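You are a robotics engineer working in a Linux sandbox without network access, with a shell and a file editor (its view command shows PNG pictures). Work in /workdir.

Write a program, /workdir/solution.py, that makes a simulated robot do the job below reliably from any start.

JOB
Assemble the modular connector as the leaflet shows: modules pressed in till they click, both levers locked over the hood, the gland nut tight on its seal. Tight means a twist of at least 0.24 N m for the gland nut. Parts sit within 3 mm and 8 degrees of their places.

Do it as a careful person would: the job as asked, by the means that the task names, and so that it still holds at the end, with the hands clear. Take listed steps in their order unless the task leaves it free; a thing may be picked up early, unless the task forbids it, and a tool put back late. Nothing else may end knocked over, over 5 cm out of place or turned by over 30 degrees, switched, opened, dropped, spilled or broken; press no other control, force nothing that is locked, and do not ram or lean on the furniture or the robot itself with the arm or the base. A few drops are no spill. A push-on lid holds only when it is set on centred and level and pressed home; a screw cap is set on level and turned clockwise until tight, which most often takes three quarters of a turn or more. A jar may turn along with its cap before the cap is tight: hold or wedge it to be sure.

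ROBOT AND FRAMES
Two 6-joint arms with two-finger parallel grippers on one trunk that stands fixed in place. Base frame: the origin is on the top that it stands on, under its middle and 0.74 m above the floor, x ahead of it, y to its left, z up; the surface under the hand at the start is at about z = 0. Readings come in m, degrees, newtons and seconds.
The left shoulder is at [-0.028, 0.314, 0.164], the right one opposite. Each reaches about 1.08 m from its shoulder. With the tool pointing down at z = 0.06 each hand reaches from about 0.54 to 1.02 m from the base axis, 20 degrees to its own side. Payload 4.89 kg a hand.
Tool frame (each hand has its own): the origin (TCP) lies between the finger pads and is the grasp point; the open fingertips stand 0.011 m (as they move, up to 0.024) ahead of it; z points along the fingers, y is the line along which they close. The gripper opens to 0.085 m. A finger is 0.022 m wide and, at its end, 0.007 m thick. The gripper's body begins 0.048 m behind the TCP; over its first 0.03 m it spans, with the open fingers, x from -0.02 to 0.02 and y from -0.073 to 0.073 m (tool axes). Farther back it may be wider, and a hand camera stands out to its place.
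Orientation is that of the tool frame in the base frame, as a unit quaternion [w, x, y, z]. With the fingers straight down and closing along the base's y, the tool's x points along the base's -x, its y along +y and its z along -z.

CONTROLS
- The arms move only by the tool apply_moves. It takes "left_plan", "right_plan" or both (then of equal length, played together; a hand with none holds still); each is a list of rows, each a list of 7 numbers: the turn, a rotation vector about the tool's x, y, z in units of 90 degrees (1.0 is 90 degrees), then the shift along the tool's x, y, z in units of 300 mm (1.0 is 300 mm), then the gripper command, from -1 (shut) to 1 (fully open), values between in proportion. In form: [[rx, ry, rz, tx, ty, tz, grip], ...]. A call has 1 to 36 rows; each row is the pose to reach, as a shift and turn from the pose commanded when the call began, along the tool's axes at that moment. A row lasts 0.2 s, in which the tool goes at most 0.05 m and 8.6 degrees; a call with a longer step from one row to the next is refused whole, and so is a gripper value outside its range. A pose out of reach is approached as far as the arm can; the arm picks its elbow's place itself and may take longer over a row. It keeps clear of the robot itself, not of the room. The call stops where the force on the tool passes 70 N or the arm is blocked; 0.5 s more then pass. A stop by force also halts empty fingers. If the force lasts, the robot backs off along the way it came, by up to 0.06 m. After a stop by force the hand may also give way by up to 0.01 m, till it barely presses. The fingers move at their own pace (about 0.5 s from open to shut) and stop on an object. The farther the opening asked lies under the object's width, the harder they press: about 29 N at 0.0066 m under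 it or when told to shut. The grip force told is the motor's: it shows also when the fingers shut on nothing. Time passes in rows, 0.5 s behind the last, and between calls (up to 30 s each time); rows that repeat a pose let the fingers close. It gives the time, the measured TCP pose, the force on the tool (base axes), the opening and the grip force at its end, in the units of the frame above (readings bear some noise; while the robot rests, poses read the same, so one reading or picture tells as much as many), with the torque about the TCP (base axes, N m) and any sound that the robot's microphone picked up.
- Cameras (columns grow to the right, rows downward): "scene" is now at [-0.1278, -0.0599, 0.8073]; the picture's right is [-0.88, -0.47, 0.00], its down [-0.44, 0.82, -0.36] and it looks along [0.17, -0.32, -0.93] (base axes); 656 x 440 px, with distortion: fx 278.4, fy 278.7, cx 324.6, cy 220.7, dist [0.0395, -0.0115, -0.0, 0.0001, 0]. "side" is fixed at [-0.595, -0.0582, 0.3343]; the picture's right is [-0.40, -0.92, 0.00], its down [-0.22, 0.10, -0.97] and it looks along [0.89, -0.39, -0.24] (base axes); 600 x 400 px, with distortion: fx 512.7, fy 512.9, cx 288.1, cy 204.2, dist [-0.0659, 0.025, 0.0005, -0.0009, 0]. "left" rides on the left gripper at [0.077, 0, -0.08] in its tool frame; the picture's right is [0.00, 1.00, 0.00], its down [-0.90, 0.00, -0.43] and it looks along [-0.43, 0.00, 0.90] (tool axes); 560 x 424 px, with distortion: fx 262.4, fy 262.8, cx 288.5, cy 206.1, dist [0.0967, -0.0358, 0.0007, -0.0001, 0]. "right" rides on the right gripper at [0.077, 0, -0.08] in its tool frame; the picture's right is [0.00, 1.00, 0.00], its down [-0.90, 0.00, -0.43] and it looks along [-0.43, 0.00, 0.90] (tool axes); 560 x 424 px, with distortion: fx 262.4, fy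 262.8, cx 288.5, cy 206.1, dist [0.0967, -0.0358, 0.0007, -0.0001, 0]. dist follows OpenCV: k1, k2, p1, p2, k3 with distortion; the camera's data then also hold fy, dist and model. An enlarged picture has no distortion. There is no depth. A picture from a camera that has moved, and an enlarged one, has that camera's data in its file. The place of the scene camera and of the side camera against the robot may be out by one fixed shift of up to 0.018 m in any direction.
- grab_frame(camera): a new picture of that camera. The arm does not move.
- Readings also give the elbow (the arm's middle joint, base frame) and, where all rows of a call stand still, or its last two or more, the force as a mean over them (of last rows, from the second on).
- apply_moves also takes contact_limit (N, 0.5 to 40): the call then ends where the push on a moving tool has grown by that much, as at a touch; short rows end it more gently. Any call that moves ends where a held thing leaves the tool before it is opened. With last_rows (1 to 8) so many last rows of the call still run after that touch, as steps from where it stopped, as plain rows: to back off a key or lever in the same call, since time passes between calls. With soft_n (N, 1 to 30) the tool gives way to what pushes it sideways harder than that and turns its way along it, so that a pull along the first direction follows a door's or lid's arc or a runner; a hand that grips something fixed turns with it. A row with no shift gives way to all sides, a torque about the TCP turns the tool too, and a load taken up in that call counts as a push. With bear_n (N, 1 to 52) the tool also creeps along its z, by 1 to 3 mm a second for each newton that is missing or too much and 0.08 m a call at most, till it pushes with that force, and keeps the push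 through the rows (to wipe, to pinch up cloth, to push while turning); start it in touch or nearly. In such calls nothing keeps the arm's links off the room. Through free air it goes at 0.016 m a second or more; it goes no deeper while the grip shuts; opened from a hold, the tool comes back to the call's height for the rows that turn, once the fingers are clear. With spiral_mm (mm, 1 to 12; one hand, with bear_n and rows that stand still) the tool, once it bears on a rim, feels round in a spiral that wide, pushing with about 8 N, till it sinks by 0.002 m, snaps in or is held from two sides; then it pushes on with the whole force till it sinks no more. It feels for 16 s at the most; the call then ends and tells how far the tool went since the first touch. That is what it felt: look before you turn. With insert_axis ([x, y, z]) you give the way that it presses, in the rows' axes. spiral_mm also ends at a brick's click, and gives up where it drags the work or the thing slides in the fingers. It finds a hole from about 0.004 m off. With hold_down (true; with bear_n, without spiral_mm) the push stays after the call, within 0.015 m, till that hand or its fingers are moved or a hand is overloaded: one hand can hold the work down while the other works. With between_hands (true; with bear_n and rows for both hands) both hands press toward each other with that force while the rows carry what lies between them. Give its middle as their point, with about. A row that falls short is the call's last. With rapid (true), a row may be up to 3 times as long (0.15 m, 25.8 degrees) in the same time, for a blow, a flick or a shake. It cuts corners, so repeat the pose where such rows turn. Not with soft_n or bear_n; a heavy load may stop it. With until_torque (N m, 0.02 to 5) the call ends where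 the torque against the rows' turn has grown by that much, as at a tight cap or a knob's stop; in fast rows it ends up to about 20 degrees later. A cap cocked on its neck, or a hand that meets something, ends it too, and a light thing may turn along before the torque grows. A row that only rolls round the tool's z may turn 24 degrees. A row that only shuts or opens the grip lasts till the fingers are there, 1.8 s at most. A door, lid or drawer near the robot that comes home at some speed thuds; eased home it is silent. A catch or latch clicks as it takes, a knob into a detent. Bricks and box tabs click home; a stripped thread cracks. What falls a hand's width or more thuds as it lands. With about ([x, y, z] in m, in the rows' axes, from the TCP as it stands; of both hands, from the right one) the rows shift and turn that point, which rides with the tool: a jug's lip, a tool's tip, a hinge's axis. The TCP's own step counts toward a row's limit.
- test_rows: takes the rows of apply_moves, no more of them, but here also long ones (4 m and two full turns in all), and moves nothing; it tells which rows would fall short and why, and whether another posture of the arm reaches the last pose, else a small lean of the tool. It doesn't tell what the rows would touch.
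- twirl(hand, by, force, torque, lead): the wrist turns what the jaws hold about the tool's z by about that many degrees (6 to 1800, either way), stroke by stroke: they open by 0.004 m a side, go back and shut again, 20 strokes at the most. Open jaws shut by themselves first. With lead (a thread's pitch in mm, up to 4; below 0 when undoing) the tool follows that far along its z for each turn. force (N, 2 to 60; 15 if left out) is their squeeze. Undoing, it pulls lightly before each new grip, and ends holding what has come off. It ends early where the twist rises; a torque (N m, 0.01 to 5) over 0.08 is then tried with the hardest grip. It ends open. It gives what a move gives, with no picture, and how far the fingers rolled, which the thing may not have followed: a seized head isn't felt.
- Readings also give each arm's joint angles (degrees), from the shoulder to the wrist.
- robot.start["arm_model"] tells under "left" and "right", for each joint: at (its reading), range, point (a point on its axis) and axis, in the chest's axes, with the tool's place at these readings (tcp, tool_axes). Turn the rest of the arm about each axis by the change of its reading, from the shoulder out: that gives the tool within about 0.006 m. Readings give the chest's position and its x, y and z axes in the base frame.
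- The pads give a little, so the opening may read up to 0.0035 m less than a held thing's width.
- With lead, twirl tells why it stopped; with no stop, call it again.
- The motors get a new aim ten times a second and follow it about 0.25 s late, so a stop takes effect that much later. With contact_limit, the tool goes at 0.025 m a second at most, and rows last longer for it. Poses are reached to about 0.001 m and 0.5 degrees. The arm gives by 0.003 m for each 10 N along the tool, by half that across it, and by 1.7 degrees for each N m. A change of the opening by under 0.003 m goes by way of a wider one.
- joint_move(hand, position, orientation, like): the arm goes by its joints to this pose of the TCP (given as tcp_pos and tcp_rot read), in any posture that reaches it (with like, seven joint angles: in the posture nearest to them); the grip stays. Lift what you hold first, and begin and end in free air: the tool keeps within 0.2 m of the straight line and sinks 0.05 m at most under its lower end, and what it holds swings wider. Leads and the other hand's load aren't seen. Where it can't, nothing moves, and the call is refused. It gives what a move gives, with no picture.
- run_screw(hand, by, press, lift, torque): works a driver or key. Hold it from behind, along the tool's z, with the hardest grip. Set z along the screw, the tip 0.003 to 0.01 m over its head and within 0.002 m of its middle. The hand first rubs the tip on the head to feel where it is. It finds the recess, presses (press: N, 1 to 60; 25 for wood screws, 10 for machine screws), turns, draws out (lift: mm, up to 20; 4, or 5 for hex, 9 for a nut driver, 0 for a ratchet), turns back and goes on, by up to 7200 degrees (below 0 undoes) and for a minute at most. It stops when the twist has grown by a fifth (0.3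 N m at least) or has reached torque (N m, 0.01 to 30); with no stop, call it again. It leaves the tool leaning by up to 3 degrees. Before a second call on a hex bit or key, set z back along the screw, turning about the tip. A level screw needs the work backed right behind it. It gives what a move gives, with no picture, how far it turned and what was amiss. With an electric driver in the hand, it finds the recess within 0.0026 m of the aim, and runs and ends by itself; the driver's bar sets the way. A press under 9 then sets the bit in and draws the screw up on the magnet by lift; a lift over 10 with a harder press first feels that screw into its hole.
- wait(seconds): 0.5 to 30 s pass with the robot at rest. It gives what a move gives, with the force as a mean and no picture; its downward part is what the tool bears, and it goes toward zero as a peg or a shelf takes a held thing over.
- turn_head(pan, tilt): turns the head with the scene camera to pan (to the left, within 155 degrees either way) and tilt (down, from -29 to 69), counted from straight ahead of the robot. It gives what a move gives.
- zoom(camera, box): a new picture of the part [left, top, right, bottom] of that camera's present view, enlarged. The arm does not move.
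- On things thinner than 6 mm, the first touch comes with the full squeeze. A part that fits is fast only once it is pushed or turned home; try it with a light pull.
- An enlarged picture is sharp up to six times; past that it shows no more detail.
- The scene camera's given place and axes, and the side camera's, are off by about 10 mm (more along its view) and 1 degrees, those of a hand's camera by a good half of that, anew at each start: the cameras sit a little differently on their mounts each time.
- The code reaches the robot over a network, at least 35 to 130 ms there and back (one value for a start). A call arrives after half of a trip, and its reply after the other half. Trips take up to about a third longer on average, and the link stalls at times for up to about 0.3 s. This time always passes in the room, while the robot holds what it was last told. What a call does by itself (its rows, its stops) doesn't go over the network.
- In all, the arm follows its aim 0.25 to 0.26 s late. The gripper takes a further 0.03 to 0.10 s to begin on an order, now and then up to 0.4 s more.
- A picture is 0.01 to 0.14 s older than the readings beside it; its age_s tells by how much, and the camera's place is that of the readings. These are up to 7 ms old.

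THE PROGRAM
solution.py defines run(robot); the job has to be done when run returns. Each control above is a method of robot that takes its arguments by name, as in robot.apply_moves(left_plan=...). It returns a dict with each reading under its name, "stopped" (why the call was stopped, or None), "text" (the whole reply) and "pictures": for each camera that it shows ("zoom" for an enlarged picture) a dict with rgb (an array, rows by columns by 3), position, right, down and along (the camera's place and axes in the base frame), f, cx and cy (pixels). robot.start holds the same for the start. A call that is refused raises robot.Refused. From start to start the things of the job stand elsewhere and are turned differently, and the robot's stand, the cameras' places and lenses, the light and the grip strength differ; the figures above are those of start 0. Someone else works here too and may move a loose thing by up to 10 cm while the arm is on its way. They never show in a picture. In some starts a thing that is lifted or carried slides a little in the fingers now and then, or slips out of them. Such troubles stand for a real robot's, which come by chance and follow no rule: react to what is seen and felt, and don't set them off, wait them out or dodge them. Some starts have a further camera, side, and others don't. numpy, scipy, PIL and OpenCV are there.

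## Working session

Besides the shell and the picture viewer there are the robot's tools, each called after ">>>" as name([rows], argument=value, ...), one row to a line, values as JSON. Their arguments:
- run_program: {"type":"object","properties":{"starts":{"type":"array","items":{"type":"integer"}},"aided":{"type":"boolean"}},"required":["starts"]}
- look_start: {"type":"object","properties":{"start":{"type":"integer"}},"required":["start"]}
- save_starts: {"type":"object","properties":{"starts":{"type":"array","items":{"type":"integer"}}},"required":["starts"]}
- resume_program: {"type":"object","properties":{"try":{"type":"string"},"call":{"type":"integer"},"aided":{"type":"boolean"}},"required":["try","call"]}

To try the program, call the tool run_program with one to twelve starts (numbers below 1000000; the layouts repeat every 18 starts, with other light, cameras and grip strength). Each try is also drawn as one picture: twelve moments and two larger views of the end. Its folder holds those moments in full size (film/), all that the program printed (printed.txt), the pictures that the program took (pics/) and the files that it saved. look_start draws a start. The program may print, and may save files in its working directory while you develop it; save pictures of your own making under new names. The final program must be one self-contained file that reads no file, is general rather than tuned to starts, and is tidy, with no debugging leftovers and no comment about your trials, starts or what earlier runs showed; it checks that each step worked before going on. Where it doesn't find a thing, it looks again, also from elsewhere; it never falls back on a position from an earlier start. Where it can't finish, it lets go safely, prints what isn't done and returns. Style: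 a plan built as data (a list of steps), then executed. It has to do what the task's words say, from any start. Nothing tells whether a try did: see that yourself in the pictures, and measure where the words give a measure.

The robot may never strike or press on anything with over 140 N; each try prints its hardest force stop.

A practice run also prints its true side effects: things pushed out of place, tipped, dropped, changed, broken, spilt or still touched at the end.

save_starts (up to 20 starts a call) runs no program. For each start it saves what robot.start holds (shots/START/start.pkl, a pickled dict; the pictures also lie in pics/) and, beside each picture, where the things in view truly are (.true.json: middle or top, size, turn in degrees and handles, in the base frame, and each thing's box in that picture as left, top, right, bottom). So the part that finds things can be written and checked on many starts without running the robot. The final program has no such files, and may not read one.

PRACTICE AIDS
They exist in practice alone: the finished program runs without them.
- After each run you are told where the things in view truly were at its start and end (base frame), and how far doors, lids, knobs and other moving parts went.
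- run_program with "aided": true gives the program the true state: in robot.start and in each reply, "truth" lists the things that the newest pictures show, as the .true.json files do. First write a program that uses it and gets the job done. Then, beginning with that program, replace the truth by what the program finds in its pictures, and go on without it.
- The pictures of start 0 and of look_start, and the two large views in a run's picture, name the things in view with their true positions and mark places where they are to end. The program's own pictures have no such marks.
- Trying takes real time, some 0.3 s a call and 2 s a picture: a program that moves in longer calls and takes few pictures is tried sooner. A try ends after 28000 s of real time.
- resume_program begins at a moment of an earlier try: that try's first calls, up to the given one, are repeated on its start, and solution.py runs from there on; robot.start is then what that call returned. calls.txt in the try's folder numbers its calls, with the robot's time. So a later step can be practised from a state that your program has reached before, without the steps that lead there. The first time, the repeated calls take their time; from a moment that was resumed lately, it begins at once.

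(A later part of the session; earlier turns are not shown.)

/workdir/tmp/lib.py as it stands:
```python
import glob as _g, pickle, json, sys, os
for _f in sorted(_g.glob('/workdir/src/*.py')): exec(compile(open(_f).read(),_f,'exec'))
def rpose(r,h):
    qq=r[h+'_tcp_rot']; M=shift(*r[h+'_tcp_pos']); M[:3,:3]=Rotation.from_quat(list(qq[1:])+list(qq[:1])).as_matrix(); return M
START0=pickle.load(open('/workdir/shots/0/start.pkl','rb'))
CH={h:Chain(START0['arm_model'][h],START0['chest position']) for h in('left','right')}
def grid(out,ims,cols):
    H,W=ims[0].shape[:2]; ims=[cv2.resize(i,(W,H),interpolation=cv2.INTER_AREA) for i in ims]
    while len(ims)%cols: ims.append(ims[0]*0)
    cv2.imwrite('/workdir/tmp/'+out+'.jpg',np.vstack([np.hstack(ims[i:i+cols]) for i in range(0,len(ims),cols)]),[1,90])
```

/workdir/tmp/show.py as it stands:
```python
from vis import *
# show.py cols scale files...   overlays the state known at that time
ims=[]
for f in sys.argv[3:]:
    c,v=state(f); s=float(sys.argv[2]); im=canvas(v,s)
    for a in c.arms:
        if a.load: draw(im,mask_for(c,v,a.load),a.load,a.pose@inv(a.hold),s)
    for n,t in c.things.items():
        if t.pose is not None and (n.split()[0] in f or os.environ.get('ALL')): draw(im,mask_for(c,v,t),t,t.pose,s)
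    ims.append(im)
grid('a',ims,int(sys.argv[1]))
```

```bash
cd /workdir; cat src/70_steps.py src/90_run.py; cat dev/dev.py dev/full.py; cat drops.sh tmp/lg.sh
```

```text
# ---------------------------------------------------------------- the steps of the job

TIGHT = 0.38     # N m on the nut: the 0.24 that is asked for, and a margin for the sensor's noise
NUT_HOME = 0.103     # the height at which it then stands


def go_over(cell, tools, opening, landmark):
    """Have a hand above one of these poses, given in the housing's frame. Returns the arm and that pose."""
    arm = cell.working_arm
    distances, angles = gap(arm.pose, cell.housing.pose @ tools)
    if distances.min() < 0.03:
        return arm, cell.housing.pose @ tools[angles.argmin()]
    options = [(crowding(room) + arm.effort(cell.housing.pose @ tool), arm, tool) for arm in cell.arms
               for room, tool in zip(arm.room_for(cell.housing.pose @ tools, opening, cell.assembly), tools) if room > 0]
    for _, arm, tool in sorted(options, key=lambda option: option[0]):
        if approachable(arm, cell.housing.pose @ tool):
            arm.opening = OPEN
            arm.travel(way_in(cell.housing.pose @ tool)[0])
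            confirm(cell, glance(cell, arm, landmark.centre), landmark)
            return arm, cell.housing.pose @ tool
    raise Setback("the connector cannot be reached")


def prepare(cell, name):
    part = cell.things[name]
    if part.fitted is None and (part.pose is None or tilt_of(part.pose) > 30 or not direct_takes(cell, part, part.pose)):
        bring_in_reach(cell, part)


def put_in_place(cell, part, base, force=0):
    """Fetch a part, lower it into its seat on the base, push it down and let go."""
    arm, seat = fetch(cell, part, base)
    tool = seat @ arm.hold
    above = shift(z=part.rim + 0.002) @ tool
    arm.glide(shift(z=0.012) @ above)
    if not arm.glide(above, contact_limit=5):
        arm.trim(above)
    arm.bear(5, 6 + round(part.rim / 0.003))
    if (arm.pose - tool)[2, 3] > part.slack:
        arm.bear(8, 3, spiral_mm=3)
    if (arm.pose - tool)[2, 3] > part.slack:
        raise Setback(f"the {part.name} did not go down into its place")
    if force:
        arm.bear(force, 10)
    arm.release()
    part.fitted = inv(cell.housing.pose) @ seat
    cell.note(part, seat, MEASURED)
    return arm


def not_fitted(part, trouble):
    part.fitted = None
    return Setback(f"the {part.name} {trouble}")


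def check_seated(cell, arm, part, base):
    """Rise, and see that the part sits where it belongs on its base."""
    arm.rise()
    view = glance(cell, arm, base.centre)
    confirm(cell, view, base)
    pose = fit([mask_for(cell, view, part)], part, part.pose, ON_TABLE / 10, 0.003)
    if edge_score(view, part, pose) < 0.45 or gap(pose, part.pose)[0] > 0.002:
        raise not_fitted(part, "does not sit in its place")


def push_home(cell, part, base, forces):
    """Push on a part's top with shut fingers, harder if need be, and check by its height that it is home."""
    on_top = Grip(part.shape.grips[0].yaw, 0, part.shape.corners[:, 2].max(), 0)
    pushes = part.fitted @ shift(x=part.aside) @ part.shape.twins @ on_top.hold()
    arm, tool = go_over(cell, pushes, 0, base)
    arm.glide(shift(z=0.025) @ tool)
    arm.set_opening(0)
    arm.glide(shift(z=0.001) @ tool, contact_limit=8)
    for force in forces:
        arm.bear(force, 8)
        if (proud := (arm.pose - tool)[2, 3]) < 0.001:
            break
    arm.rise()
    if abs(proud) > 0.002:
        raise not_fitted(part, "is not home")


def fit_module(cell, name):
    part = cell.things[name]
    if part.fitted is None:
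        put_in_place(cell, part, cell.housing, force=25)
    push_home(cell, part, cell.housing, forces=(25, 45))


def fit_hood(cell, name):
    part = cell.things[name]
    if part.fitted is None:
        check_seated(cell, put_in_place(cell, part, cell.housing), part, cell.housing)


def lever_stroke(roll):
    """Tool poses, in the housing's frame, in which shut fingers lift a lever's handle along its arc.

    The track, in mm, is that of the fingertips' inner edge. The tool leans outward so as to wedge
    under the handle, and may roll to one side to keep the arm clear.
    """
    track = [(84, 90), (84, 65), (84, 40), (82, 17), (78, 17), (75.5, 17.5)]
    for angle in np.arange(4, 51, 3):
        overlap, bearing = 9 - 0.1 * angle, np.radians(2.5 + angle)
        track.append((30.9 + 46 * np.cos(bearing) - 0.26 * overlap, 23.2 + 46 * np.sin(bearing) - 0.97 * overlap))
    x, z = np.array(track + [(56, 56), (53, 56)]).T * MM
    lean = np.minimum(7.5 * np.arange(len(x)), 15)
    return shift(x, 0, z + 0.1 * MM * abs(roll)) @ turn(Y, lean) @ turn(X, roll) @ shift(0.011, 0, fingertip(0)) @ DOWN


def lock_lever(cell, side):
    options = []
    for arm, roll, flip in itertools.product(cell.arms, range(-30, 31, 10), HALF_TURNS):
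        stroke = HALF_TURNS[side] @ lever_stroke(roll) @ flip
        room = arm.room_along(cell.housing.pose @ stroke, 0, cell.assembly)
        if room > 0:
            options.append((crowding(room) + abs(roll) / 30 + arm.effort(cell.housing.pose @ stroke[2]), arm, stroke))
    for _, arm, stroke in sorted(options, key=lambda option: option[0]):
        if arm.can_travel(cell.housing.pose @ stroke[0]):
            break
    else:
        raise Setback("a lever cannot be reached")
    arm.opening = OPEN
    arm.travel(cell.housing.pose @ stroke[0])
    confirm(cell, glance(cell, arm, cell.housing.centre), cell.housing)
    stroke = cell.housing.pose @ stroke
    arm.set_opening(0)
    arm.glide(stroke[2])
    if arm.glide(stroke[3], contact_limit=6):
        raise arm.held_up("the fingers met something beside the lever")
    stopped = arm.play(stroke[4:15], contact_limit=20) or arm.play(stroke[15:], contact_limit=7)
    left = gap(arm.pose, stroke[-1])[0]
    arm.glide(stroke[1], stroke[0])
    if not stopped or not 0.002 < left < 0.008:
        raise Setback("the lever did not stop in its locked place")


def fit_seal(cell, name):
    part, hood = cell.things[name], cell.things["hood"]
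    if part.fitted is None:
        check_seated(cell, put_in_place(cell, part, hood), part, hood)


def free_turn(cell, arm, tool, sign):
    """How far the open hand can turn one way about its axis."""
    angles = np.arange(0, 340, 10)
    stances = arm.chain.stance(tool @ turn(Z, sign * angles))
    stances[:, 5] = np.unwrap(stances[:, 5], period=360)
    blocked = np.flatnonzero(arm.room(stances, 0.046, cell.assembly) < 0.008)
    return angles[max(blocked[0] - 1, 0)] if len(blocked) else angles[-1]


def fit_nut(cell, name):
    """Set the nut on its thread and turn it, stroke by stroke, until the wrist feels the twist asked for."""
    part, hood = cell.things[name], cell.things["hood"]
    if part.fitted is None:
        put_in_place(cell, part, hood)
    arm, tool = go_over(cell, part.fitted @ NUT.twins @ NUT.grips[0].hold(depth=0.0095), 0.046, hood)
    back, forth = -free_turn(cell, arm, tool, -1), free_turn(cell, arm, tool, 1)
    angle, turned, twist = 0, 0, 0
    while twist < TIGHT and turned < 2000 and forth - back > 60:
        begin = angle - (angle - back) // 60 * 60
        arm.set_opening(0.046)
        arm.glide(tool @ turn(Z, angle))
        arm.play(tool @ turn(Z, angle + (begin - angle) * eased((angle - begin) / 8)))
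        arm.trim(tool)
        arm.set_opening(0)
        if not 0.026 < arm.width < 0.036:
            break
        stopped = arm.play(arm.aim @ turn(Z, np.arange(0, forth - begin, 6)), bear_n=5, until_torque=0.25)
        angle = begin + (yaw_of(inv(tool @ turn(Z, begin)) @ arm.aim) + 10) % 360 - 10
        while stopped and twist < TIGHT and angle < forth:
            arm.play(arm.aim @ turn(Z, [2, 4, 4, 4, 4]))
            angle, twist = angle + 4, arm.reading("moment")[2]
        turned += angle - begin
    arm.set_opening(0.046)
    if twist < TIGHT:
        raise not_fitted(part, "did not become tight")
    part.fitted = shift(z=NUT_HOME) @ turn(Z, yaw_of(part.fitted) - angle)
    push_home(cell, part, hood, forces=(5,))


def withdraw(cell, _=None):
    for arm in cell.arms:
        if arm.load is None and arm.opening < arm.width - 0.004:
            arm.release()
        arm.rise()
        higher = shift(z=np.array([0.02, 0.04, 0.06])) @ arm.aim
        if arm.pose[2, 3] < 0.2 and arm.room_along(higher, arm.width) > 0:
            arm.glide(higher[-1])


def empty_hands(cell, _=None):
    for arm in cell.arms:
        if part := arm.load:
            grip = min(part.shape.grips, key=lambda grip: abs(grip.width - arm.width))
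            held = Take(0, arm, grip, shift(), arm.hold, grip.width + 0.02, 0)
            set_down(cell, part, moving_take(cell, part, [held]))


def stand_clear(cell, _=None):
    for arm in cell.arms:
        arm.park()


# ---------------------------------------------------------------- the plan and its execution

class Cell:
    """The robot and what is known about its surroundings."""

    def __init__(self, robot):
        self.robot, self.readings = robot, dict(robot.start)
        self.things = things_of_the_job()
        self.housing = self.things["housing"]
        self.arms = [Arm(self, "left"), Arm(self, "right")]
        self.camera = Camera("scene", self.readings["pictures"]["scene"])
        self.feet = [MAST[0]] + [solid(ring(76, 0, 200)).at(shift(*arm.chain.base[:2])) for arm in self.arms]
        self.table = None

    def call(self, control, **arguments):
        reply = getattr(self.robot, control)(**arguments)
        self.readings.update(reply)
        return reply

    def note(self, thing, pose, doubt):
        """Record a thing's pose; the pieces of the connector move as one."""
        thing.pose, thing.doubt = pose, doubt
        if thing in self.assembly:
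            self.housing.pose = pose if thing is self.housing else pose @ inv(thing.fitted)
            for part in self.assembly[1:]:
                part.pose = self.housing.pose @ part.fitted

    @property
    def missing(self):
        return [thing for thing in self.things.values()
                if thing.pose is None and thing.fitted is None and all(arm.load is not thing for arm in self.arms)]

    @property
    def assembly(self):
        return [self.housing] + [thing for thing in self.things.values() if thing.fitted is not None]

    @property
    def working_arm(self):
        return min(self.arms, key=lambda arm: gap(arm.pose, self.housing.pose)[0])

    def solids(self, ignore=()):
        return [body for thing in self.things.values() if thing.pose is not None and thing not in ignore
                for body in thing.solids()]


MODULES = ["grey module", "orange module", "green module", "blue module"]

# Each step: what it achieves, the action that achieves it, and the action's argument.
PLAN = [
    ("all things found", survey, None),
    *[(f"{name} upright and within reach", prepare, name) for name in MODULES + ["hood", "seal", "nut"]],
    *[(f"{name} clicked into its slot", fit_module, name) for name in MODULES],
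    ("hood on the housing", fit_hood, "hood"),
    ("first lever locked", lock_lever, 0),
    ("second lever locked", lock_lever, 1),
    ("seal in the gland", fit_seal, "seal"),
    ("gland nut tight", fit_nut, "nut"),
    ("hands clear", stand_clear, None),
]
RECOVERY = [withdraw, empty_hands, survey]
SAFE_STOP = [withdraw, empty_hands, stand_clear]
ATTEMPTS = 10


def carry_out(cell, step):
    """Do one step, with a fresh look at everything after each setback. Returns whether it was achieved."""
    outcome, action, argument = step
    for attempt in range(ATTEMPTS):
        try:
            for remedy in RECOVERY if attempt else ():
                remedy(cell)
            if not (attempt and action in RECOVERY):
                action(cell, argument)
            print("done:", outcome)
            return True
        except (Setback, cell.robot.Refused) as trouble:
            print("setback:", trouble)
    return False


def run(robot):
    cell = Cell(robot)
    left = list(itertools.dropwhile(lambda step: carry_out(cell, step), PLAN))
    for action in SAFE_STOP if left else ():
        try:
            action(cell)
        except (Setback, robot.Refused) as trouble:
            print("setback:", trouble)
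    for outcome, _, _ in left:
        print("NOT DONE:", outcome)


import sys, pickle, time, traceback
sys.stdout = open('log.txt', 'w', buffering=1)
np.set_printoptions(suppress=True, precision=3, linewidth=170)
NAMES = {'connector housing':'housing','connector hood':'hood','gland seal':'seal','gland nut':'nut','grey power module':'grey module','orange signal module':'orange module','green data module':'green module','blue air module':'blue module','leaflet':'leaflet','module board':'board'}
class Spy:
    def __init__(s, r):
        s.r, s.start, s.Refused, s.truth, s.n, s.t0, s.last = r, r.start, r.Refused, {}, 0, time.time(), dict(r.start); s.note(r.start)
    def note(s, rep):
        for t in rep.get('truth') or []: s.truth[NAMES.get(t['name'], t['name'])] = t
    def __getattr__(s, k):
        def f(**a):
            if time.time() - s.t0 > 2700: raise RuntimeError('dev cap on time')
            rep = getattr(s.r, k)(**a); s.n += 1; s.note(rep); s.last.update(rep)
            o = {k: v for k, v in a.items() if 'plan' not in k}
            if k == 'test_rows' and 'short' in rep['text']: print('   #', s.n, 'TEST', rep['text'][:200])
            if k == 'apply_moves' and (o or rep['stopped'] or rep.get('heard')):
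                h = 'left' if 'left_plan' in a else 'right'
                print('   #', s.n, h[0], o, rep[h+'_tcp_pos'], 'F', rep[h+'_contact_force'], 'M', rep[h+'_moment'], 'w', rep[h+'_grip_width'], rep[h+'_finger_force'], (rep['stopped'] or '')[:45], rep.get('heard') or '')
            return rep
        return f
def true_pose(t):
    if t['tilt'] > 45: return shift(*t['centre']) @ turn(Z, t['yaw']) @ turn(Y, 90) @ shift(z=-0.021)
    return shift(*t['centre'][:2], t['foot_top_z'][0]) @ turn(Z, t['yaw'])
def dump(cell, v, tag):
    n = '%03d_%s' % (cell.robot.n, tag.replace(' module', '')); v.tag = n
    cv2.imwrite(n + '.png', np.rint(v.rgb[:, :, ::-1]).astype(np.uint8))
    pickle.dump(dict(cam=v.camera.name, nominal=v.nominal_pose, f=v.f, cx=v.centre[0]+.5, cy=v.centre[1]+.5, truth=dict(cell.robot.truth), error=v.camera.error, hue=v.camera.table_hue,
        things={n: (t.pose, t.doubt, t.fitted) for n, t in cell.things.items()}, loads=[(a.load and a.load.name, a.hold) for a in cell.arms],
        read={k: x for k, x in cell.readings.items() if k not in ('pictures', 'text', 'truth')}), open(n + '.pkl', 'wb'))

def f1(a): return '[' + ' '.join('%.1f' % x for x in np.ravel(a)) + ']'
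def terr(cell, t, pose=None):
    k = cell.robot.truth.get(t.name); pose = t.pose if pose is None else pose
    if pose is None: return 'NONE true %s' % (k and (k['centre'], k['tilt']),)
    c = carry(pose, t.shape.centre[None])[0]
    if k is None: return 'at %s tilt %.0f yaw %.0f' % (f1(c * 1e3), tilt_of(pose), yaw_of(pose))
    return 'err %s z %.0f tilt %.1f/%s yaw %.1f/%.0f' % (f1((c - k['centre']) * 1e3), c[2] * 1e3, tilt_of(pose), k['tilt'], yaw_of(pose), k['yaw'])
_hv, _sv, _in, _cf, _cl, _su, _pk, _sd, _run, _pp, _cs = hand_view, scene_view, inspect, confirm, check_load, survey, pick, set_down, run, put_in_place, check_seated
def hand_view(cell, *a):
    v = _hv(cell, *a); f = sys._getframe(1)
    if f.f_code.co_name in ('look_at', 'glance'): f = f.f_back
    if f.f_code.co_name == '<genexpr>': f = f.f_back
    t = f.f_locals.get('part') or f.f_locals.get('thing') or f.f_locals.get('housing')
    dump(cell, v, f.f_code.co_name[:7].strip('_') + '_' + (t.name if t else '')); return v
def scene_view(cell):
    v = _sv(cell); dump(cell, v, 'scene')
    if cell.housing.pose is not None:
        for t in cell.missing:
            if k := cell.robot.truth.get(t.name): print('  LOST', t.name, 'in housing frame', f1(carry(inv(cell.housing.pose), np.array([k['centre']])) * 1e3), 'tilt', k['tilt'])
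    return v
def inspect(cell, part):
    SCORES.clear(); _in(cell, part); print('  inspect', cell.robot.n, part.name, SCORES, terr(cell, part))
SCORES, _me = [], measure
def measure(*a):
    r = _me(*a); SCORES.append(round(float(r[0]), 2)); return r
def confirm(cell, view, t):
    old = t.pose; _cf(cell, view, t); print('  confirm', cell.robot.n, t.name, f1((t.pose - old)[:2, 3] * 1e3), '%.2f' % edge_score(view, t, t.pose), terr(cell, t))
def check_load(cell, arm):
    old = arm.hold; r = _cl(cell, arm); d = inv(arm.hold) @ old
    print('  load', cell.robot.n, arm.load.name, r, f1((inv(arm.hold) - inv(old))[:3, 3] * 1e3), 'lean %.1f' % rotvec(d)[1], terr(cell, arm.load, arm.pose @ inv(arm.hold))); return r
def pick(cell, part, take):
    print('  pick', cell.robot.n, part.name, take.arm.name, 'tilt', round(180 - tilt_of(take.tool(part.pose))), 'room', round(take.room, 3), 'w', take.grip.width, 'open', round(take.opening, 3)); _pk(cell, part, take)
_le = look_elsewhere
def look_elsewhere(cell, *unseen):
    cell.looks = getattr(cell, 'looks', 0) + 1
    if cell.looks > 16: raise RuntimeError('dev cap on looks: ' + str([t.name for t in cell.missing]))
    return _le(cell, *unseen)
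def tracer(frame, event, arg):
    if event == 'return' and (names := WATCH.get(frame.f_code.co_name)):
        try: print('  =', frame.f_code.co_name, f1(eval(names, globals(), dict(frame.f_locals))))
        except Exception: pass
WATCH = {'push_home': 'proud*1e3', 'lock_lever': 'left*1e3, arm.stance[3:5].max()', 'fit_nut': 'back, forth, turned, twist*100', 'check_seated': 'gap(pose, part.pose)[0]*1e3, edge_score(view, part, pose)*100', 'put_in_place': '(arm.pose - tool)[:3, 3]*1e3'}
def run(robot):
    spy = Spy(robot); M = sys.monitoring; M.use_tool_id(3, 'w')
    M.register_callback(3, M.events.PY_RETURN, lambda code, off, val: tracer(sys._getframe(1), 'return', val))
    for f in (push_home, lock_lever, fit_nut, _cs, _pp): M.set_local_events(3, f.__code__, M.events.PY_RETURN)
    try: _run(spy)
    except Exception: traceback.print_exc(file=sys.stdout)
    print('real', round(time.time() - spy.t0), 'cpu', round(time.process_time()))
    sys.__stdout__.write([l for l in open('log.txt') if l.startswith(('done', 'real'))][-2:][0])
    sys.__stdout__.write(''.join(l for l in open('log.txt') if l.startswith(('setback', 'real', 'Trace', 'Runtime'))).replace('setback: the ', '').replace(' out of the fingers', '').replace(' module', '').replace('\n', '; ')[:400])
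cd /workdir; (cat dev/full.py dev/drops_only.py; echo "$1") > dev/drops.py; bash build.sh drops
sed -e "s/np.float64//g; s/array//g; s/[()']//g; s/contact_limit/cl/; s/stopped in row//; s/ module//; s/, /,/g; s/  */ /g" runs/$1/log.txt | cut -c1-${2:-150}
```

```bash
cd /workdir; cp -r src tmp/src_bak2; cat tmp/mock.py; cat tmp/all.sh; cat tmp/ed.py; cat tmp/vis.py; cat dev/drops_only.py
```

```text
import lib,time
from lib import *
import lay
NAMES={'connector housing':'housing','connector hood':'hood','gland seal':'seal','gland nut':'nut','grey power module':'grey module','orange signal module':'orange module','green data module':'green module','blue air module':'blue module','leaflet':'leaflet','module board':'board'}
def layout(i):
    th={}
    for k in sorted(map(int,os.listdir('/workdir/shots')),reverse=True):
        if k%18==i: th.update(lay.things(k))
    out={}
    for n,t in th.items():
        if n not in NAMES: continue
        P=shift(*t['centre'][:2],t['foot_top_z'][0])@turn(Z,t['yaw'])
        if t['tilt']>45: P=shift(*t['centre'])@turn(Z,t['yaw'])@(turn(Y,90) if t['centre'][2]<0.01 else turn(X,90))@shift(z=-0.021)
        out[NAMES[n]]=P
    out.setdefault('leaflet',shift(-0.166,-0.05)@turn(Z,89)); out.setdefault('board',out['housing']@shift(-0.3 if i in(0,7,9) else -0.22,-0.05 if i in(0,7,9) else 0)); out.setdefault('seal',shift(0.1,0.05))
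    return out
class Mock:
    class Refused(Exception): pass
    def __init__(s,i,truth=None):
        s.start=pickle.load(open(f'/workdir/shots/{i if i!=13 else 31}/start.pkl','rb')); s.truth=truth or layout(i)
        s.T={h:rpose(s.start,h) for h in CH}; s.w={h:0.085 for h in CH}; s.t=0; s.calls=0; s.held=None; s.picks=[]; s.turned=0
    def reply(s,stopped=None):
        r={'stopped':stopped,'t':s.t,'text':''}
        for h,T in s.T.items():
            q=Rotation.from_matrix(T[:3,:3]).as_quat(); r.update({h+'_tcp_pos':T[:3,3].tolist(),h+'_tcp_rot':[q[3],*q[:3]],h+'_grip_width':s.w[h],h+'_contact_force':[0,0,0],h+'_moment':[0,0,0.4]})
        return r
    def test_rows(s,**k): return {'text':'every row is in reach'}
    def wait(s,**k): return s.reply()
    def apply_moves(s,left_plan=None,right_plan=None,**k):
        h='left' if left_plan else 'right'; rows=np.array(left_plan or right_plan); assert 1<=len(rows)<=36
        P=np.concatenate([s.T[h][None],s.T[h]@nudge(np.c_[rows[:,3:6]*300,rows[:,:3]*90])]); d,a=gap(P[:-1],P[1:])
        assert d.max()<=0.05 and (a.max()<=8.6 or a.max()<=24 and abs(rows[:,[0,1,3,4,5]]).max()<1e-6),(d.max(),a.max())
        s.T[h]=P[-1]; s.t+=0.2*len(rows)+0.7; s.calls+=1; w=(rows[-1,6]+1)*0.0425; st=None
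        if k.get('contact_limit')==7: s.T[h]=blend(P[-2],P[-1],-0.5); st='force'
        if 'bear_n' in k and 'until_torque' not in k:
            if s.held: s.T[h]=shift(z=s.cell.things[s.held[1]].seats[0][2,3]-(s.T[h]@s.held[2])[2,3])@s.T[h]
            else: s.T[h][2,3]=0.0896 if s.T[h][2,3]<0.12 else 0.1493
        if 'until_torque' in k:
            s.turned+=a.sum(); st='torque' if s.turned>1100 else None
        if s.held and s.held[0]==h:
            s.truth[s.held[1]]=s.T[h]@s.held[2]
            if w>0.001: s.held=None; s.w[h]=w
        else:
            if w<0.001 and s.w[h]>0.001:
                tip=carry(s.T[h],np.array([[x,0,0.021] for x in(-0.01,0,0.01)]))
                for n,t in s.cell.things.items():
                    if t.shape.grips and (t.fitted is None or n=='nut') and clearance([b.at(s.truth[n]) for b in t.shape.solids],tip)<0.0:
                        rel=inv(s.T[h])@s.truth[n]; s.held=(h,n,rel); w=np.ptp(carry(rel,next(b for b in t.shape.solids[::-1 if n=='hood' and rel[2,3]>0.075 else 1] if b.at(s.truth[n]).distance(tip).min()<0).corners)[:,1]); s.picks.append(f'{h[0]}:{n.split()[0]}@{180-tilt_of(s.T[h]):.0f}' if t.fitted is None else '.')
            s.w[h]=w
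        return s.reply(st)
def survey(cell,_=None):
    cell.robot.cell=cell
    for arm in cell.arms:
        if arm.pose[2,3]<0.34: arm.glide(shift(z=0.34-arm.pose[2,3])@arm.aim)
    for arm in cell.arms: arm.park()
    for n,t in cell.things.items(): t.pose=cell.robot.truth[n]; t.doubt=0.004
    cell.table=solid(slab(*TABLE,-1000,1000))
TABLE=-280,620,-750,750
def inspect(cell,part,*a): part.pose=cell.robot.truth[part.name]; part.doubt=0.001
class V:
    pose=shift()
    def share(s,*a): return 1,1
lib.PLAN[0]=('found',survey,None); lib.RECOVERY[-1]=survey; lib.ATTEMPTS=1
lib.inspect=inspect; lib.confirm=lib.glance=lambda *a:None; lib.check_load=lambda *a:True; lib.check_seated=lambda c,arm,*a:arm.rise(); lib.hand_view=lib.mask_for=lambda *a:V()
OUT=[]; lib.print=lambda *a:OUT.append(a)
if __name__=='__main__':
  for i in map(int,sys.argv[1:]):
    m=Mock(i); t=time.time(); OUT.clear(); run(m)
    print(i,[str(a[1]) for a in OUT if a[0]=='setback:'],f'cpu {time.time()-t:.0f} sim {m.t:.0f} calls {m.calls}',' '.join(m.picks),flush=True)
OMP_NUM_THREADS=1 timeout 550 python3 mock.py $(seq 0 8) > m1.txt 2>&1 & OMP_NUM_THREADS=1 timeout 550 python3 mock.py $(seq 9 17) > m2.txt 2>&1; wait; cat m1.txt m2.txt
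import os; os.chdir('/workdir')
import glob
def _p(p): return glob.glob('src/%s*'%p)[0] if p[0].isdigit() else p
def sub(p, *pairs):
    p=_p(p); s=open(p).read()
    for a,b in pairs:
        assert s.count(a)==1,(p,a,s.count(a)); s=s.replace(a,b)
    open(p,'w').write(s)
def cut(p,a,b,new):
    p=_p(p); s=open(p).read(); i=s.index(a); j=s.index(b,i) if b else len(s); open(p,'w').write(s[:i]+new+s[j:])
import lib,time
from lib import *
import glob
np.set_printoptions(suppress=True,precision=2,linewidth=170)
class R0:
    def __init__(s): s.start=START0
def tpose(t):
    if t['tilt'] > 45: return shift(*t['centre']) @ turn(Z, t['yaw']) @ turn(Y, 90) @ shift(z=-0.021)
    return shift(*t['centre'][:2], t['foot_top_z'][0]) @ turn(Z, t['yaw'])
def newcell(): return Cell(R0())
def load(cell,f,state=False):
    d=pickle.load(open(f[:-4]+'.pkl','rb')); cell.readings.update(d['read'])
    cam={'scene':cell.camera,'left':cell.arms[0].camera,'right':cell.arms[1].camera}[d['cam']]
    if state:
        cam.error=d['error']; cam.table_hue=d['hue']
        for n,x in d['things'].items(): t=cell.things[n]; t.pose,t.doubt,t.fitted=x
        for a,(n,h) in zip(cell.arms,d['loads']): a.load,a.hold=(cell.things[n] if n else None),h
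    N=d['nominal']
    if d['cam']!='scene':
        a=cell.arms[d['cam']=='right']; mode=os.environ.get('MODE','read')
        if mode=='read': N=a.pose@HAND_MOUNT
        if mode=='mix':
            T=N@inv(HAND_MOUNT); T[:3,3]=a.pose[:3,3]; N=T@HAND_MOUNT
    v=View(cam,dict(rgb=cv2.imread(f[:-4]+'.png')[:,:,::-1],f=d['f'],cx=d['cx'],cy=d['cy']),N,robot_outlines(cell))
    v.truth=d['truth']; v.tag=f.split('/')[-2][4:]+'/'+os.path.basename(f)[:-4]; v.d=d
    return v
def canvas(v,s=1):
    im=cv2.resize(np.ascontiguousarray(v.rgb[:,:,::-1]).astype(np.uint8),None,fx=s,fy=s,interpolation=cv2.INTER_CUBIC)
    cv2.putText(im,v.tag,(4,16),0,0.55,(0,255,255),1); return im
def draw(im,v,thing,pose,s=1,col=None,reach=0.001):
    m=match_edges(v,thing,pose,reach)
    if m is None: return im
    for p,w,e in zip(v.project(carry(inv(v.pose)@pose,m.points)),m.weights,m.misses):
        cv2.circle(im,tuple((((p+.5)*s-.5)*16).astype(int)),16,col or ((0,255,0) if w>0.1 and abs(e)<1.2 else (0,0,255)),-1,cv2.LINE_AA,4)
    return im
def err(thing,pose,t):
    P=tpose(t); c=carry(pose,thing.shape.centre[None])[0]
    return np.r_[(c[:2]-t['centre'][:2])*1e3, min(gap(P@tw,pose)[1] for tw in thing.shape.twins)]
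def files(run,pat=''): return sorted(glob.glob(f'/workdir/runs/{run}/[0-9]*{pat}*.png'))
def calibrated(r):
    c=newcell(); h=c.housing
    vs=[load(c,f) for f in files(r,'housing')]; h.pose=tpose(vs[0].truth['housing'])
    for arm in c.arms:
        W=[mask_for(c,v,h) for v in vs if v.camera is arm.camera]
        firsts=[likeliest([v],h,poses_near(h,0.03),np.array([30,30,30,2,2,30]),2)[1] for v in W]
        h.pose=fit(W,h,h.pose,np.array([30,30,0,0,0,0.01]),0.003,first_poses=firsts)
    c.hv=vs
    return c
def recal(r):
    f=f'/workdir/tmp/cal_{r}.pkl'
    if not os.path.exists(f):
        c=newcell(); h=c.housing; vs=[load(c,x) for x in files(r,'calibra')]; P=tpose(vs[0].truth['housing']); out={}
        for arm in c.arms:
            h.pose=P; W=[mask_for(c,v,h) for v in vs if v.camera is arm.camera]
            firsts=[likeliest([v],h,poses_near(h,0.03),NEAR_TABLE,2)[1] for v in W]
            out['P']=fit(W,h,P,np.array([30,30,0,0,0,0.02]),0.003,first_poses=firsts); out[arm.name]=arm.camera.error
        pickle.dump(out,open(f,'wb'))
    return pickle.load(open(f,'rb'))
def state(f):
    c=newcell(); v=load(c,f,True); r=f.split('/')[-2]
    if r.startswith('016') and v.camera.name!='scene': v.camera.error=recal(r)[v.camera.name]
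    v.camera.calibrated=True
    return c,v

DROP = dict(left=None, dice=None, seen={})
_pk2, _get = pick, Spy.__getattr__
def pick(cell, part, take):
    DROP['dice'] = dice = DROP['dice'] or np.random.default_rng(int(cell.camera.f * 1000) + SALT)
    DROP.update(left=None, cell=cell)
    if dice.random() < CHANCE.get(part.name, CHANCE['']) and part.name not in DROP['seen']: DROP['left'] = int(dice.integers(*ROWS))
    _pk2(cell, part, take)
def spy_get(s, k):
    f = _get(s, k)
    def g(**a):
        h = 'left' if 'left_plan' in a else 'right'
        arm = DROP['left'] is not None and DROP['cell'].arms[h == 'right']
        if arm and arm.load and 'bear_n' not in a:
            rows = np.array(a[h + '_plan']); n = DROP['left']; DROP['left'] -= len(rows)
            if DROP['left'] < 0:
                DROP['left'] = None; DROP['seen'][arm.load.name] = 1
                rows = rows[:n + 3]; rows[n:, 6] = 2 * (arm.width + 0.004) / OPEN - 1
                f(**{h + '_plan': rows.tolist()}); rep = dict(f(**{h + '_plan': [[0] * 6 + [-1]] * 2}))
                print('  DROP', arm.load.name, rep[h + '_tcp_pos'], rep[h + '_grip_width'])
                rep['stopped'] = 'the held thing left the tool'; return rep
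        return f(**a)
    return g if k == 'apply_moves' else f
Spy.__getattr__ = spy_get
```

```bash
cd /workdir; bash tmp/lg.sh 023_start15 170 | tail -40; ls runs/023_start15 | tail -30
```

```text
 DROP hood [0.1191,0.1923,0.1349] 0.0
setback: the hood slipped out of the fingers
 LOST hood in housing frame [59.5 -98.3 24.0] tilt 105
 inspect 301 hood [0.68,0.88] err [0.2 -0.8 0.3] z 24 tilt 105.6/105 yaw 84.9/-95
 inspect 307 hood [0.57,0.8] err [0.2 0.3 0.3] z 24 tilt 105.5/105 yaw 84.7/-95
setback: there is no way to move the hood
 inspect 324 hood [0.64,0.86] err [0.0 0.2 0.0] z 24 tilt 105.5/105 yaw 84.7/-95
 inspect 330 hood [0.65,0.83] err [0.2 0.1 -0.5] z 23 tilt 103.7/105 yaw 84.8/-95
setback: there is no way to move the hood
 inspect 347 hood [0.64,0.87] err [0.4 0.2 0.2] z 24 tilt 105.3/105 yaw 84.7/-95
 inspect 353 hood [0.64,0.84] err [0.2 0.2 -0.6] z 23 tilt 103.5/105 yaw 84.8/-95
setback: there is no way to move the hood
 inspect 370 hood [0.65,0.83] err [0.4 0.0 -0.9] z 23 tilt 103.4/105 yaw 84.5/-95
 inspect 376 hood [0.62,0.86] err [0.3 0.7 0.2] z 24 tilt 105.5/105 yaw 84.3/-95
setback: there is no way to move the hood
 inspect 389 hood [0.65,0.89] err [-0.2 -0.8 0.7] z 25 tilt 105.4/105 yaw 84.8/-95
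 inspect 395 hood [0.57,0.82] err [-0.0 0.2 0.5] z 25 tilt 105.5/105 yaw 84.9/-95
 pick 397 hood right tilt 5 room 0.0 w 0.0246 open 0.049
 confirm 400 hood [-0.3 -0.0] 0.66 err [-0.3 0.2 0.5] z 25 tilt 105.5/105 yaw 84.8/-95
 # 402 r {cl: 6} [0.2362,0.2519,0.0613] F [0.7,0.2,1.0] M [0.05,0.0,0.01] w 0.0486 0.3 5 right hand: the force on t 
setback: the right arm was held up: the fingers met something on the way to the hood
 inspect 416 hood [0.65,0.93] err [0.0 0.5 0.5] z 24 tilt 105.5/105 yaw 84.9/-95
 inspect 422 hood [0.56,0.84] err [0.1 0.2 0.1] z 24 tilt 105.5/105 yaw 84.8/-95
setback: there is no way to move the hood
 inspect 435 hood [0.67,0.86] err [0.3 0.6 -0.2] z 24 tilt 104.6/105 yaw 84.5/-95
 inspect 441 hood [0.57,0.78] err [-0.8 0.3 -0.4] z 24 tilt 105.2/105 yaw 84.5/-95
 pick 443 hood right tilt 35 room 0.0 w 0.0246 open 0.036
 confirm 447 hood [0.5 -0.2] 0.80 err [-0.2 0.3 -0.4] z 24 tilt 105.2/105 yaw 84.8/-95
 # 449 r {cl: 6} [0.219,0.2539,0.0661] F [-0.1,-0.3,0.5] M [-0.03,0.0,0.01] w 0.0352 0.1 3 right hand: the force on t 
setback: the right arm was held up: the fingers met something on the way to the hood
 inspect 468 hood [0.55,0.73] err [0.3 1.1 -0.4] z 24 tilt 104.3/105 yaw 87.1/-95
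 inspect 474 hood [0.54,0.86] err [0.4 0.0 0.1] z 24 tilt 105.3/105 yaw 84.8/-95
setback: there is no way to move the hood
NOT DONE: hood on the housing
NOT DONE: first lever locked
NOT DONE: second lever locked
NOT DONE: seal in the gland
NOT DONE: gland nut tight
NOT DONE: hands clear
real 1300 cpu 299
430_scene.png
433_inspect_hood.pkl
433_inspect_hood.png
435_inspect_hood.pkl
435_inspect_hood.png
438_inspect_hood.pkl
438_inspect_hood.png
441_inspect_hood.pkl
441_inspect_hood.png
447_pick_hood.pkl
447_pick_hood.png
459_scene.pkl
459_scene.png
463_look_el_.pkl
463_look_el_.png
465_inspect_hood.pkl
465_inspect_hood.png
468_inspect_hood.pkl
468_inspect_hood.png
471_inspect_hood.pkl
471_inspect_hood.png
474_inspect_hood.pkl
474_inspect_hood.png
calls.txt
film
film.png
log.txt
pics
printed.txt
solution.py
```

```bash
cd /workdir; R=/workdir/runs/023_start15; ALL=1 python3 tmp/show.py 3 0.8 $R/433_inspect_hood.png $R/435_inspect_hood.png $R/447_pick_hood.png
```

```text
(no output)
```

View /workdir/tmp/a.jpg

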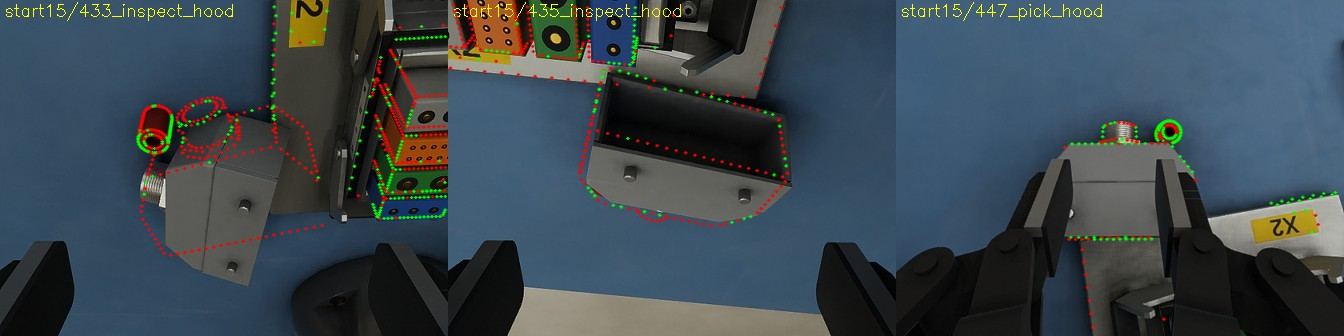

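```bash
cd /workdir; bash tmp/lg.sh 023_start0 170 | grep -B6 -A2 "farther"; echo ----; bash tmp/lg.sh 023_start11 170 | grep -B3 "fell short" | head -40; cat tmp/lib.py; cat build.sh; wc -l dev/*
```

```text
 pick 597 nut left tilt 0 room 0.026 w 0.034 open 0.058
 confirm 599 nut [-0.7 0.2] 0.82 err [-1.2 0.6 -0.0] z 15 tilt 90.0/90 yaw -159.4/21
 # 601 l {cl: 6} [0.0988,-0.1388,0.0295] F [0.7,0.2,1.0] M [-0.01,-0.01,0.0] w 0.0584 0.1 
 load 605 nut True [0.2 -0.6 0.2] lean 0.0 err [0.4 1.0 0.5] z 99 tilt 89.9/90 yaw -170.1/32
 # 607 l {cl: 3} [0.0983,-0.138,0.0297] F [0.4,0.3,0.1] M [-0.02,-0.04,0.02] w 0.0355 28.7 12 left hand: the force on t 
setback: the nut could not be brought within reach
setback: row 1 steps farther than a row can; nothing moved
 inspect 645 nut [0.94,0.9] err [0.6 0.6 0.7] z 16 tilt 91.1/90 yaw -13.8/19
 inspect 651 nut [0.93,0.91] err [0.8 0.4 0.6] z 16 tilt 90.7/90 yaw 55.6/19
----
 DROP green [0.0577,0.2507,0.1508] 0.0001
setback: the green slipped out of the fingers
 LOST green in housing frame [111.7 -133.6 15.0] tilt 90
setback: the left arm was held up: it fell short
setback: the left arm was held up: it fell short
--
 pick 199 green left tilt 40 room 0.014 w 0.0146 open 0.039
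 confirm 201 green [-0.1 0.5] 0.96 err [-0.5 0.2 0.0] z 15 tilt 90.0/90 yaw -46.9/132
 # 203 l {cl: 6} [0.0161,0.2923,0.0527] F [0.0,0.3,0.2] M [-0.01,0.01,0.0] w 0.0393 0.1 
setback: the left arm was held up: it fell short
setback: the left arm was held up: it fell short
--
 pick 220 green right tilt 30 room 0.013 w 0.0146 open 0.039
 confirm 222 green [-0.6 0.1] 1.00 err [-0.3 -0.0 0.0] z 15 tilt 90.0/90 yaw -47.2/132
 # 224 r {cl: 6} [0.0178,0.2934,0.0558] F [0.1,0.0,-0.1] M [-0.02,0.03,0.02] w 0.039 0.0 
setback: the right arm was held up: it fell short
import glob as _g, pickle, json, sys, os
for _f in sorted(_g.glob('/workdir/src/*.py')): exec(compile(open(_f).read(),_f,'exec'))
def rpose(r,h):
    qq=r[h+'_tcp_rot']; M=shift(*r[h+'_tcp_pos']); M[:3,:3]=Rotation.from_quat(list(qq[1:])+list(qq[:1])).as_matrix(); return M
START0=pickle.load(open('/workdir/shots/0/start.pkl','rb'))
CH={h:Chain(START0['arm_model'][h],START0['chest position']) for h in('left','right')}
def grid(out,ims,cols):
    H,W=ims[0].shape[:2]; ims=[cv2.resize(i,(W,H),interpolation=cv2.INTER_AREA) for i in ims]
    while len(ims)%cols: ims.append(ims[0]*0)
    cv2.imwrite('/workdir/tmp/'+out+'.jpg',np.vstack([np.hstack(ims[i:i+cols]) for i in range(0,len(ims),cols)]),[1,90])
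cd /workdir; cat src/*.py dev/dev.py dev/${1:-full}.py > solution.py; python3 -m py_compile solution.py
   70 dev/basic.py
   21 dev/collect.py
   31 dev/dev.py
   77 dev/drops.py
   24 dev/drops_only.py
   18 dev/e1.py
   32 dev/e2.py
   24 dev/e3.py
   26 dev/e4.py
   35 dev/e5.py
   18 dev/e5b.py
   25 dev/e6.py
   40 dev/e7.py
   52 dev/full.py
   37 dev/gather.py
   69 dev/meas.py
   46 dev/t1.py
  645 total
```

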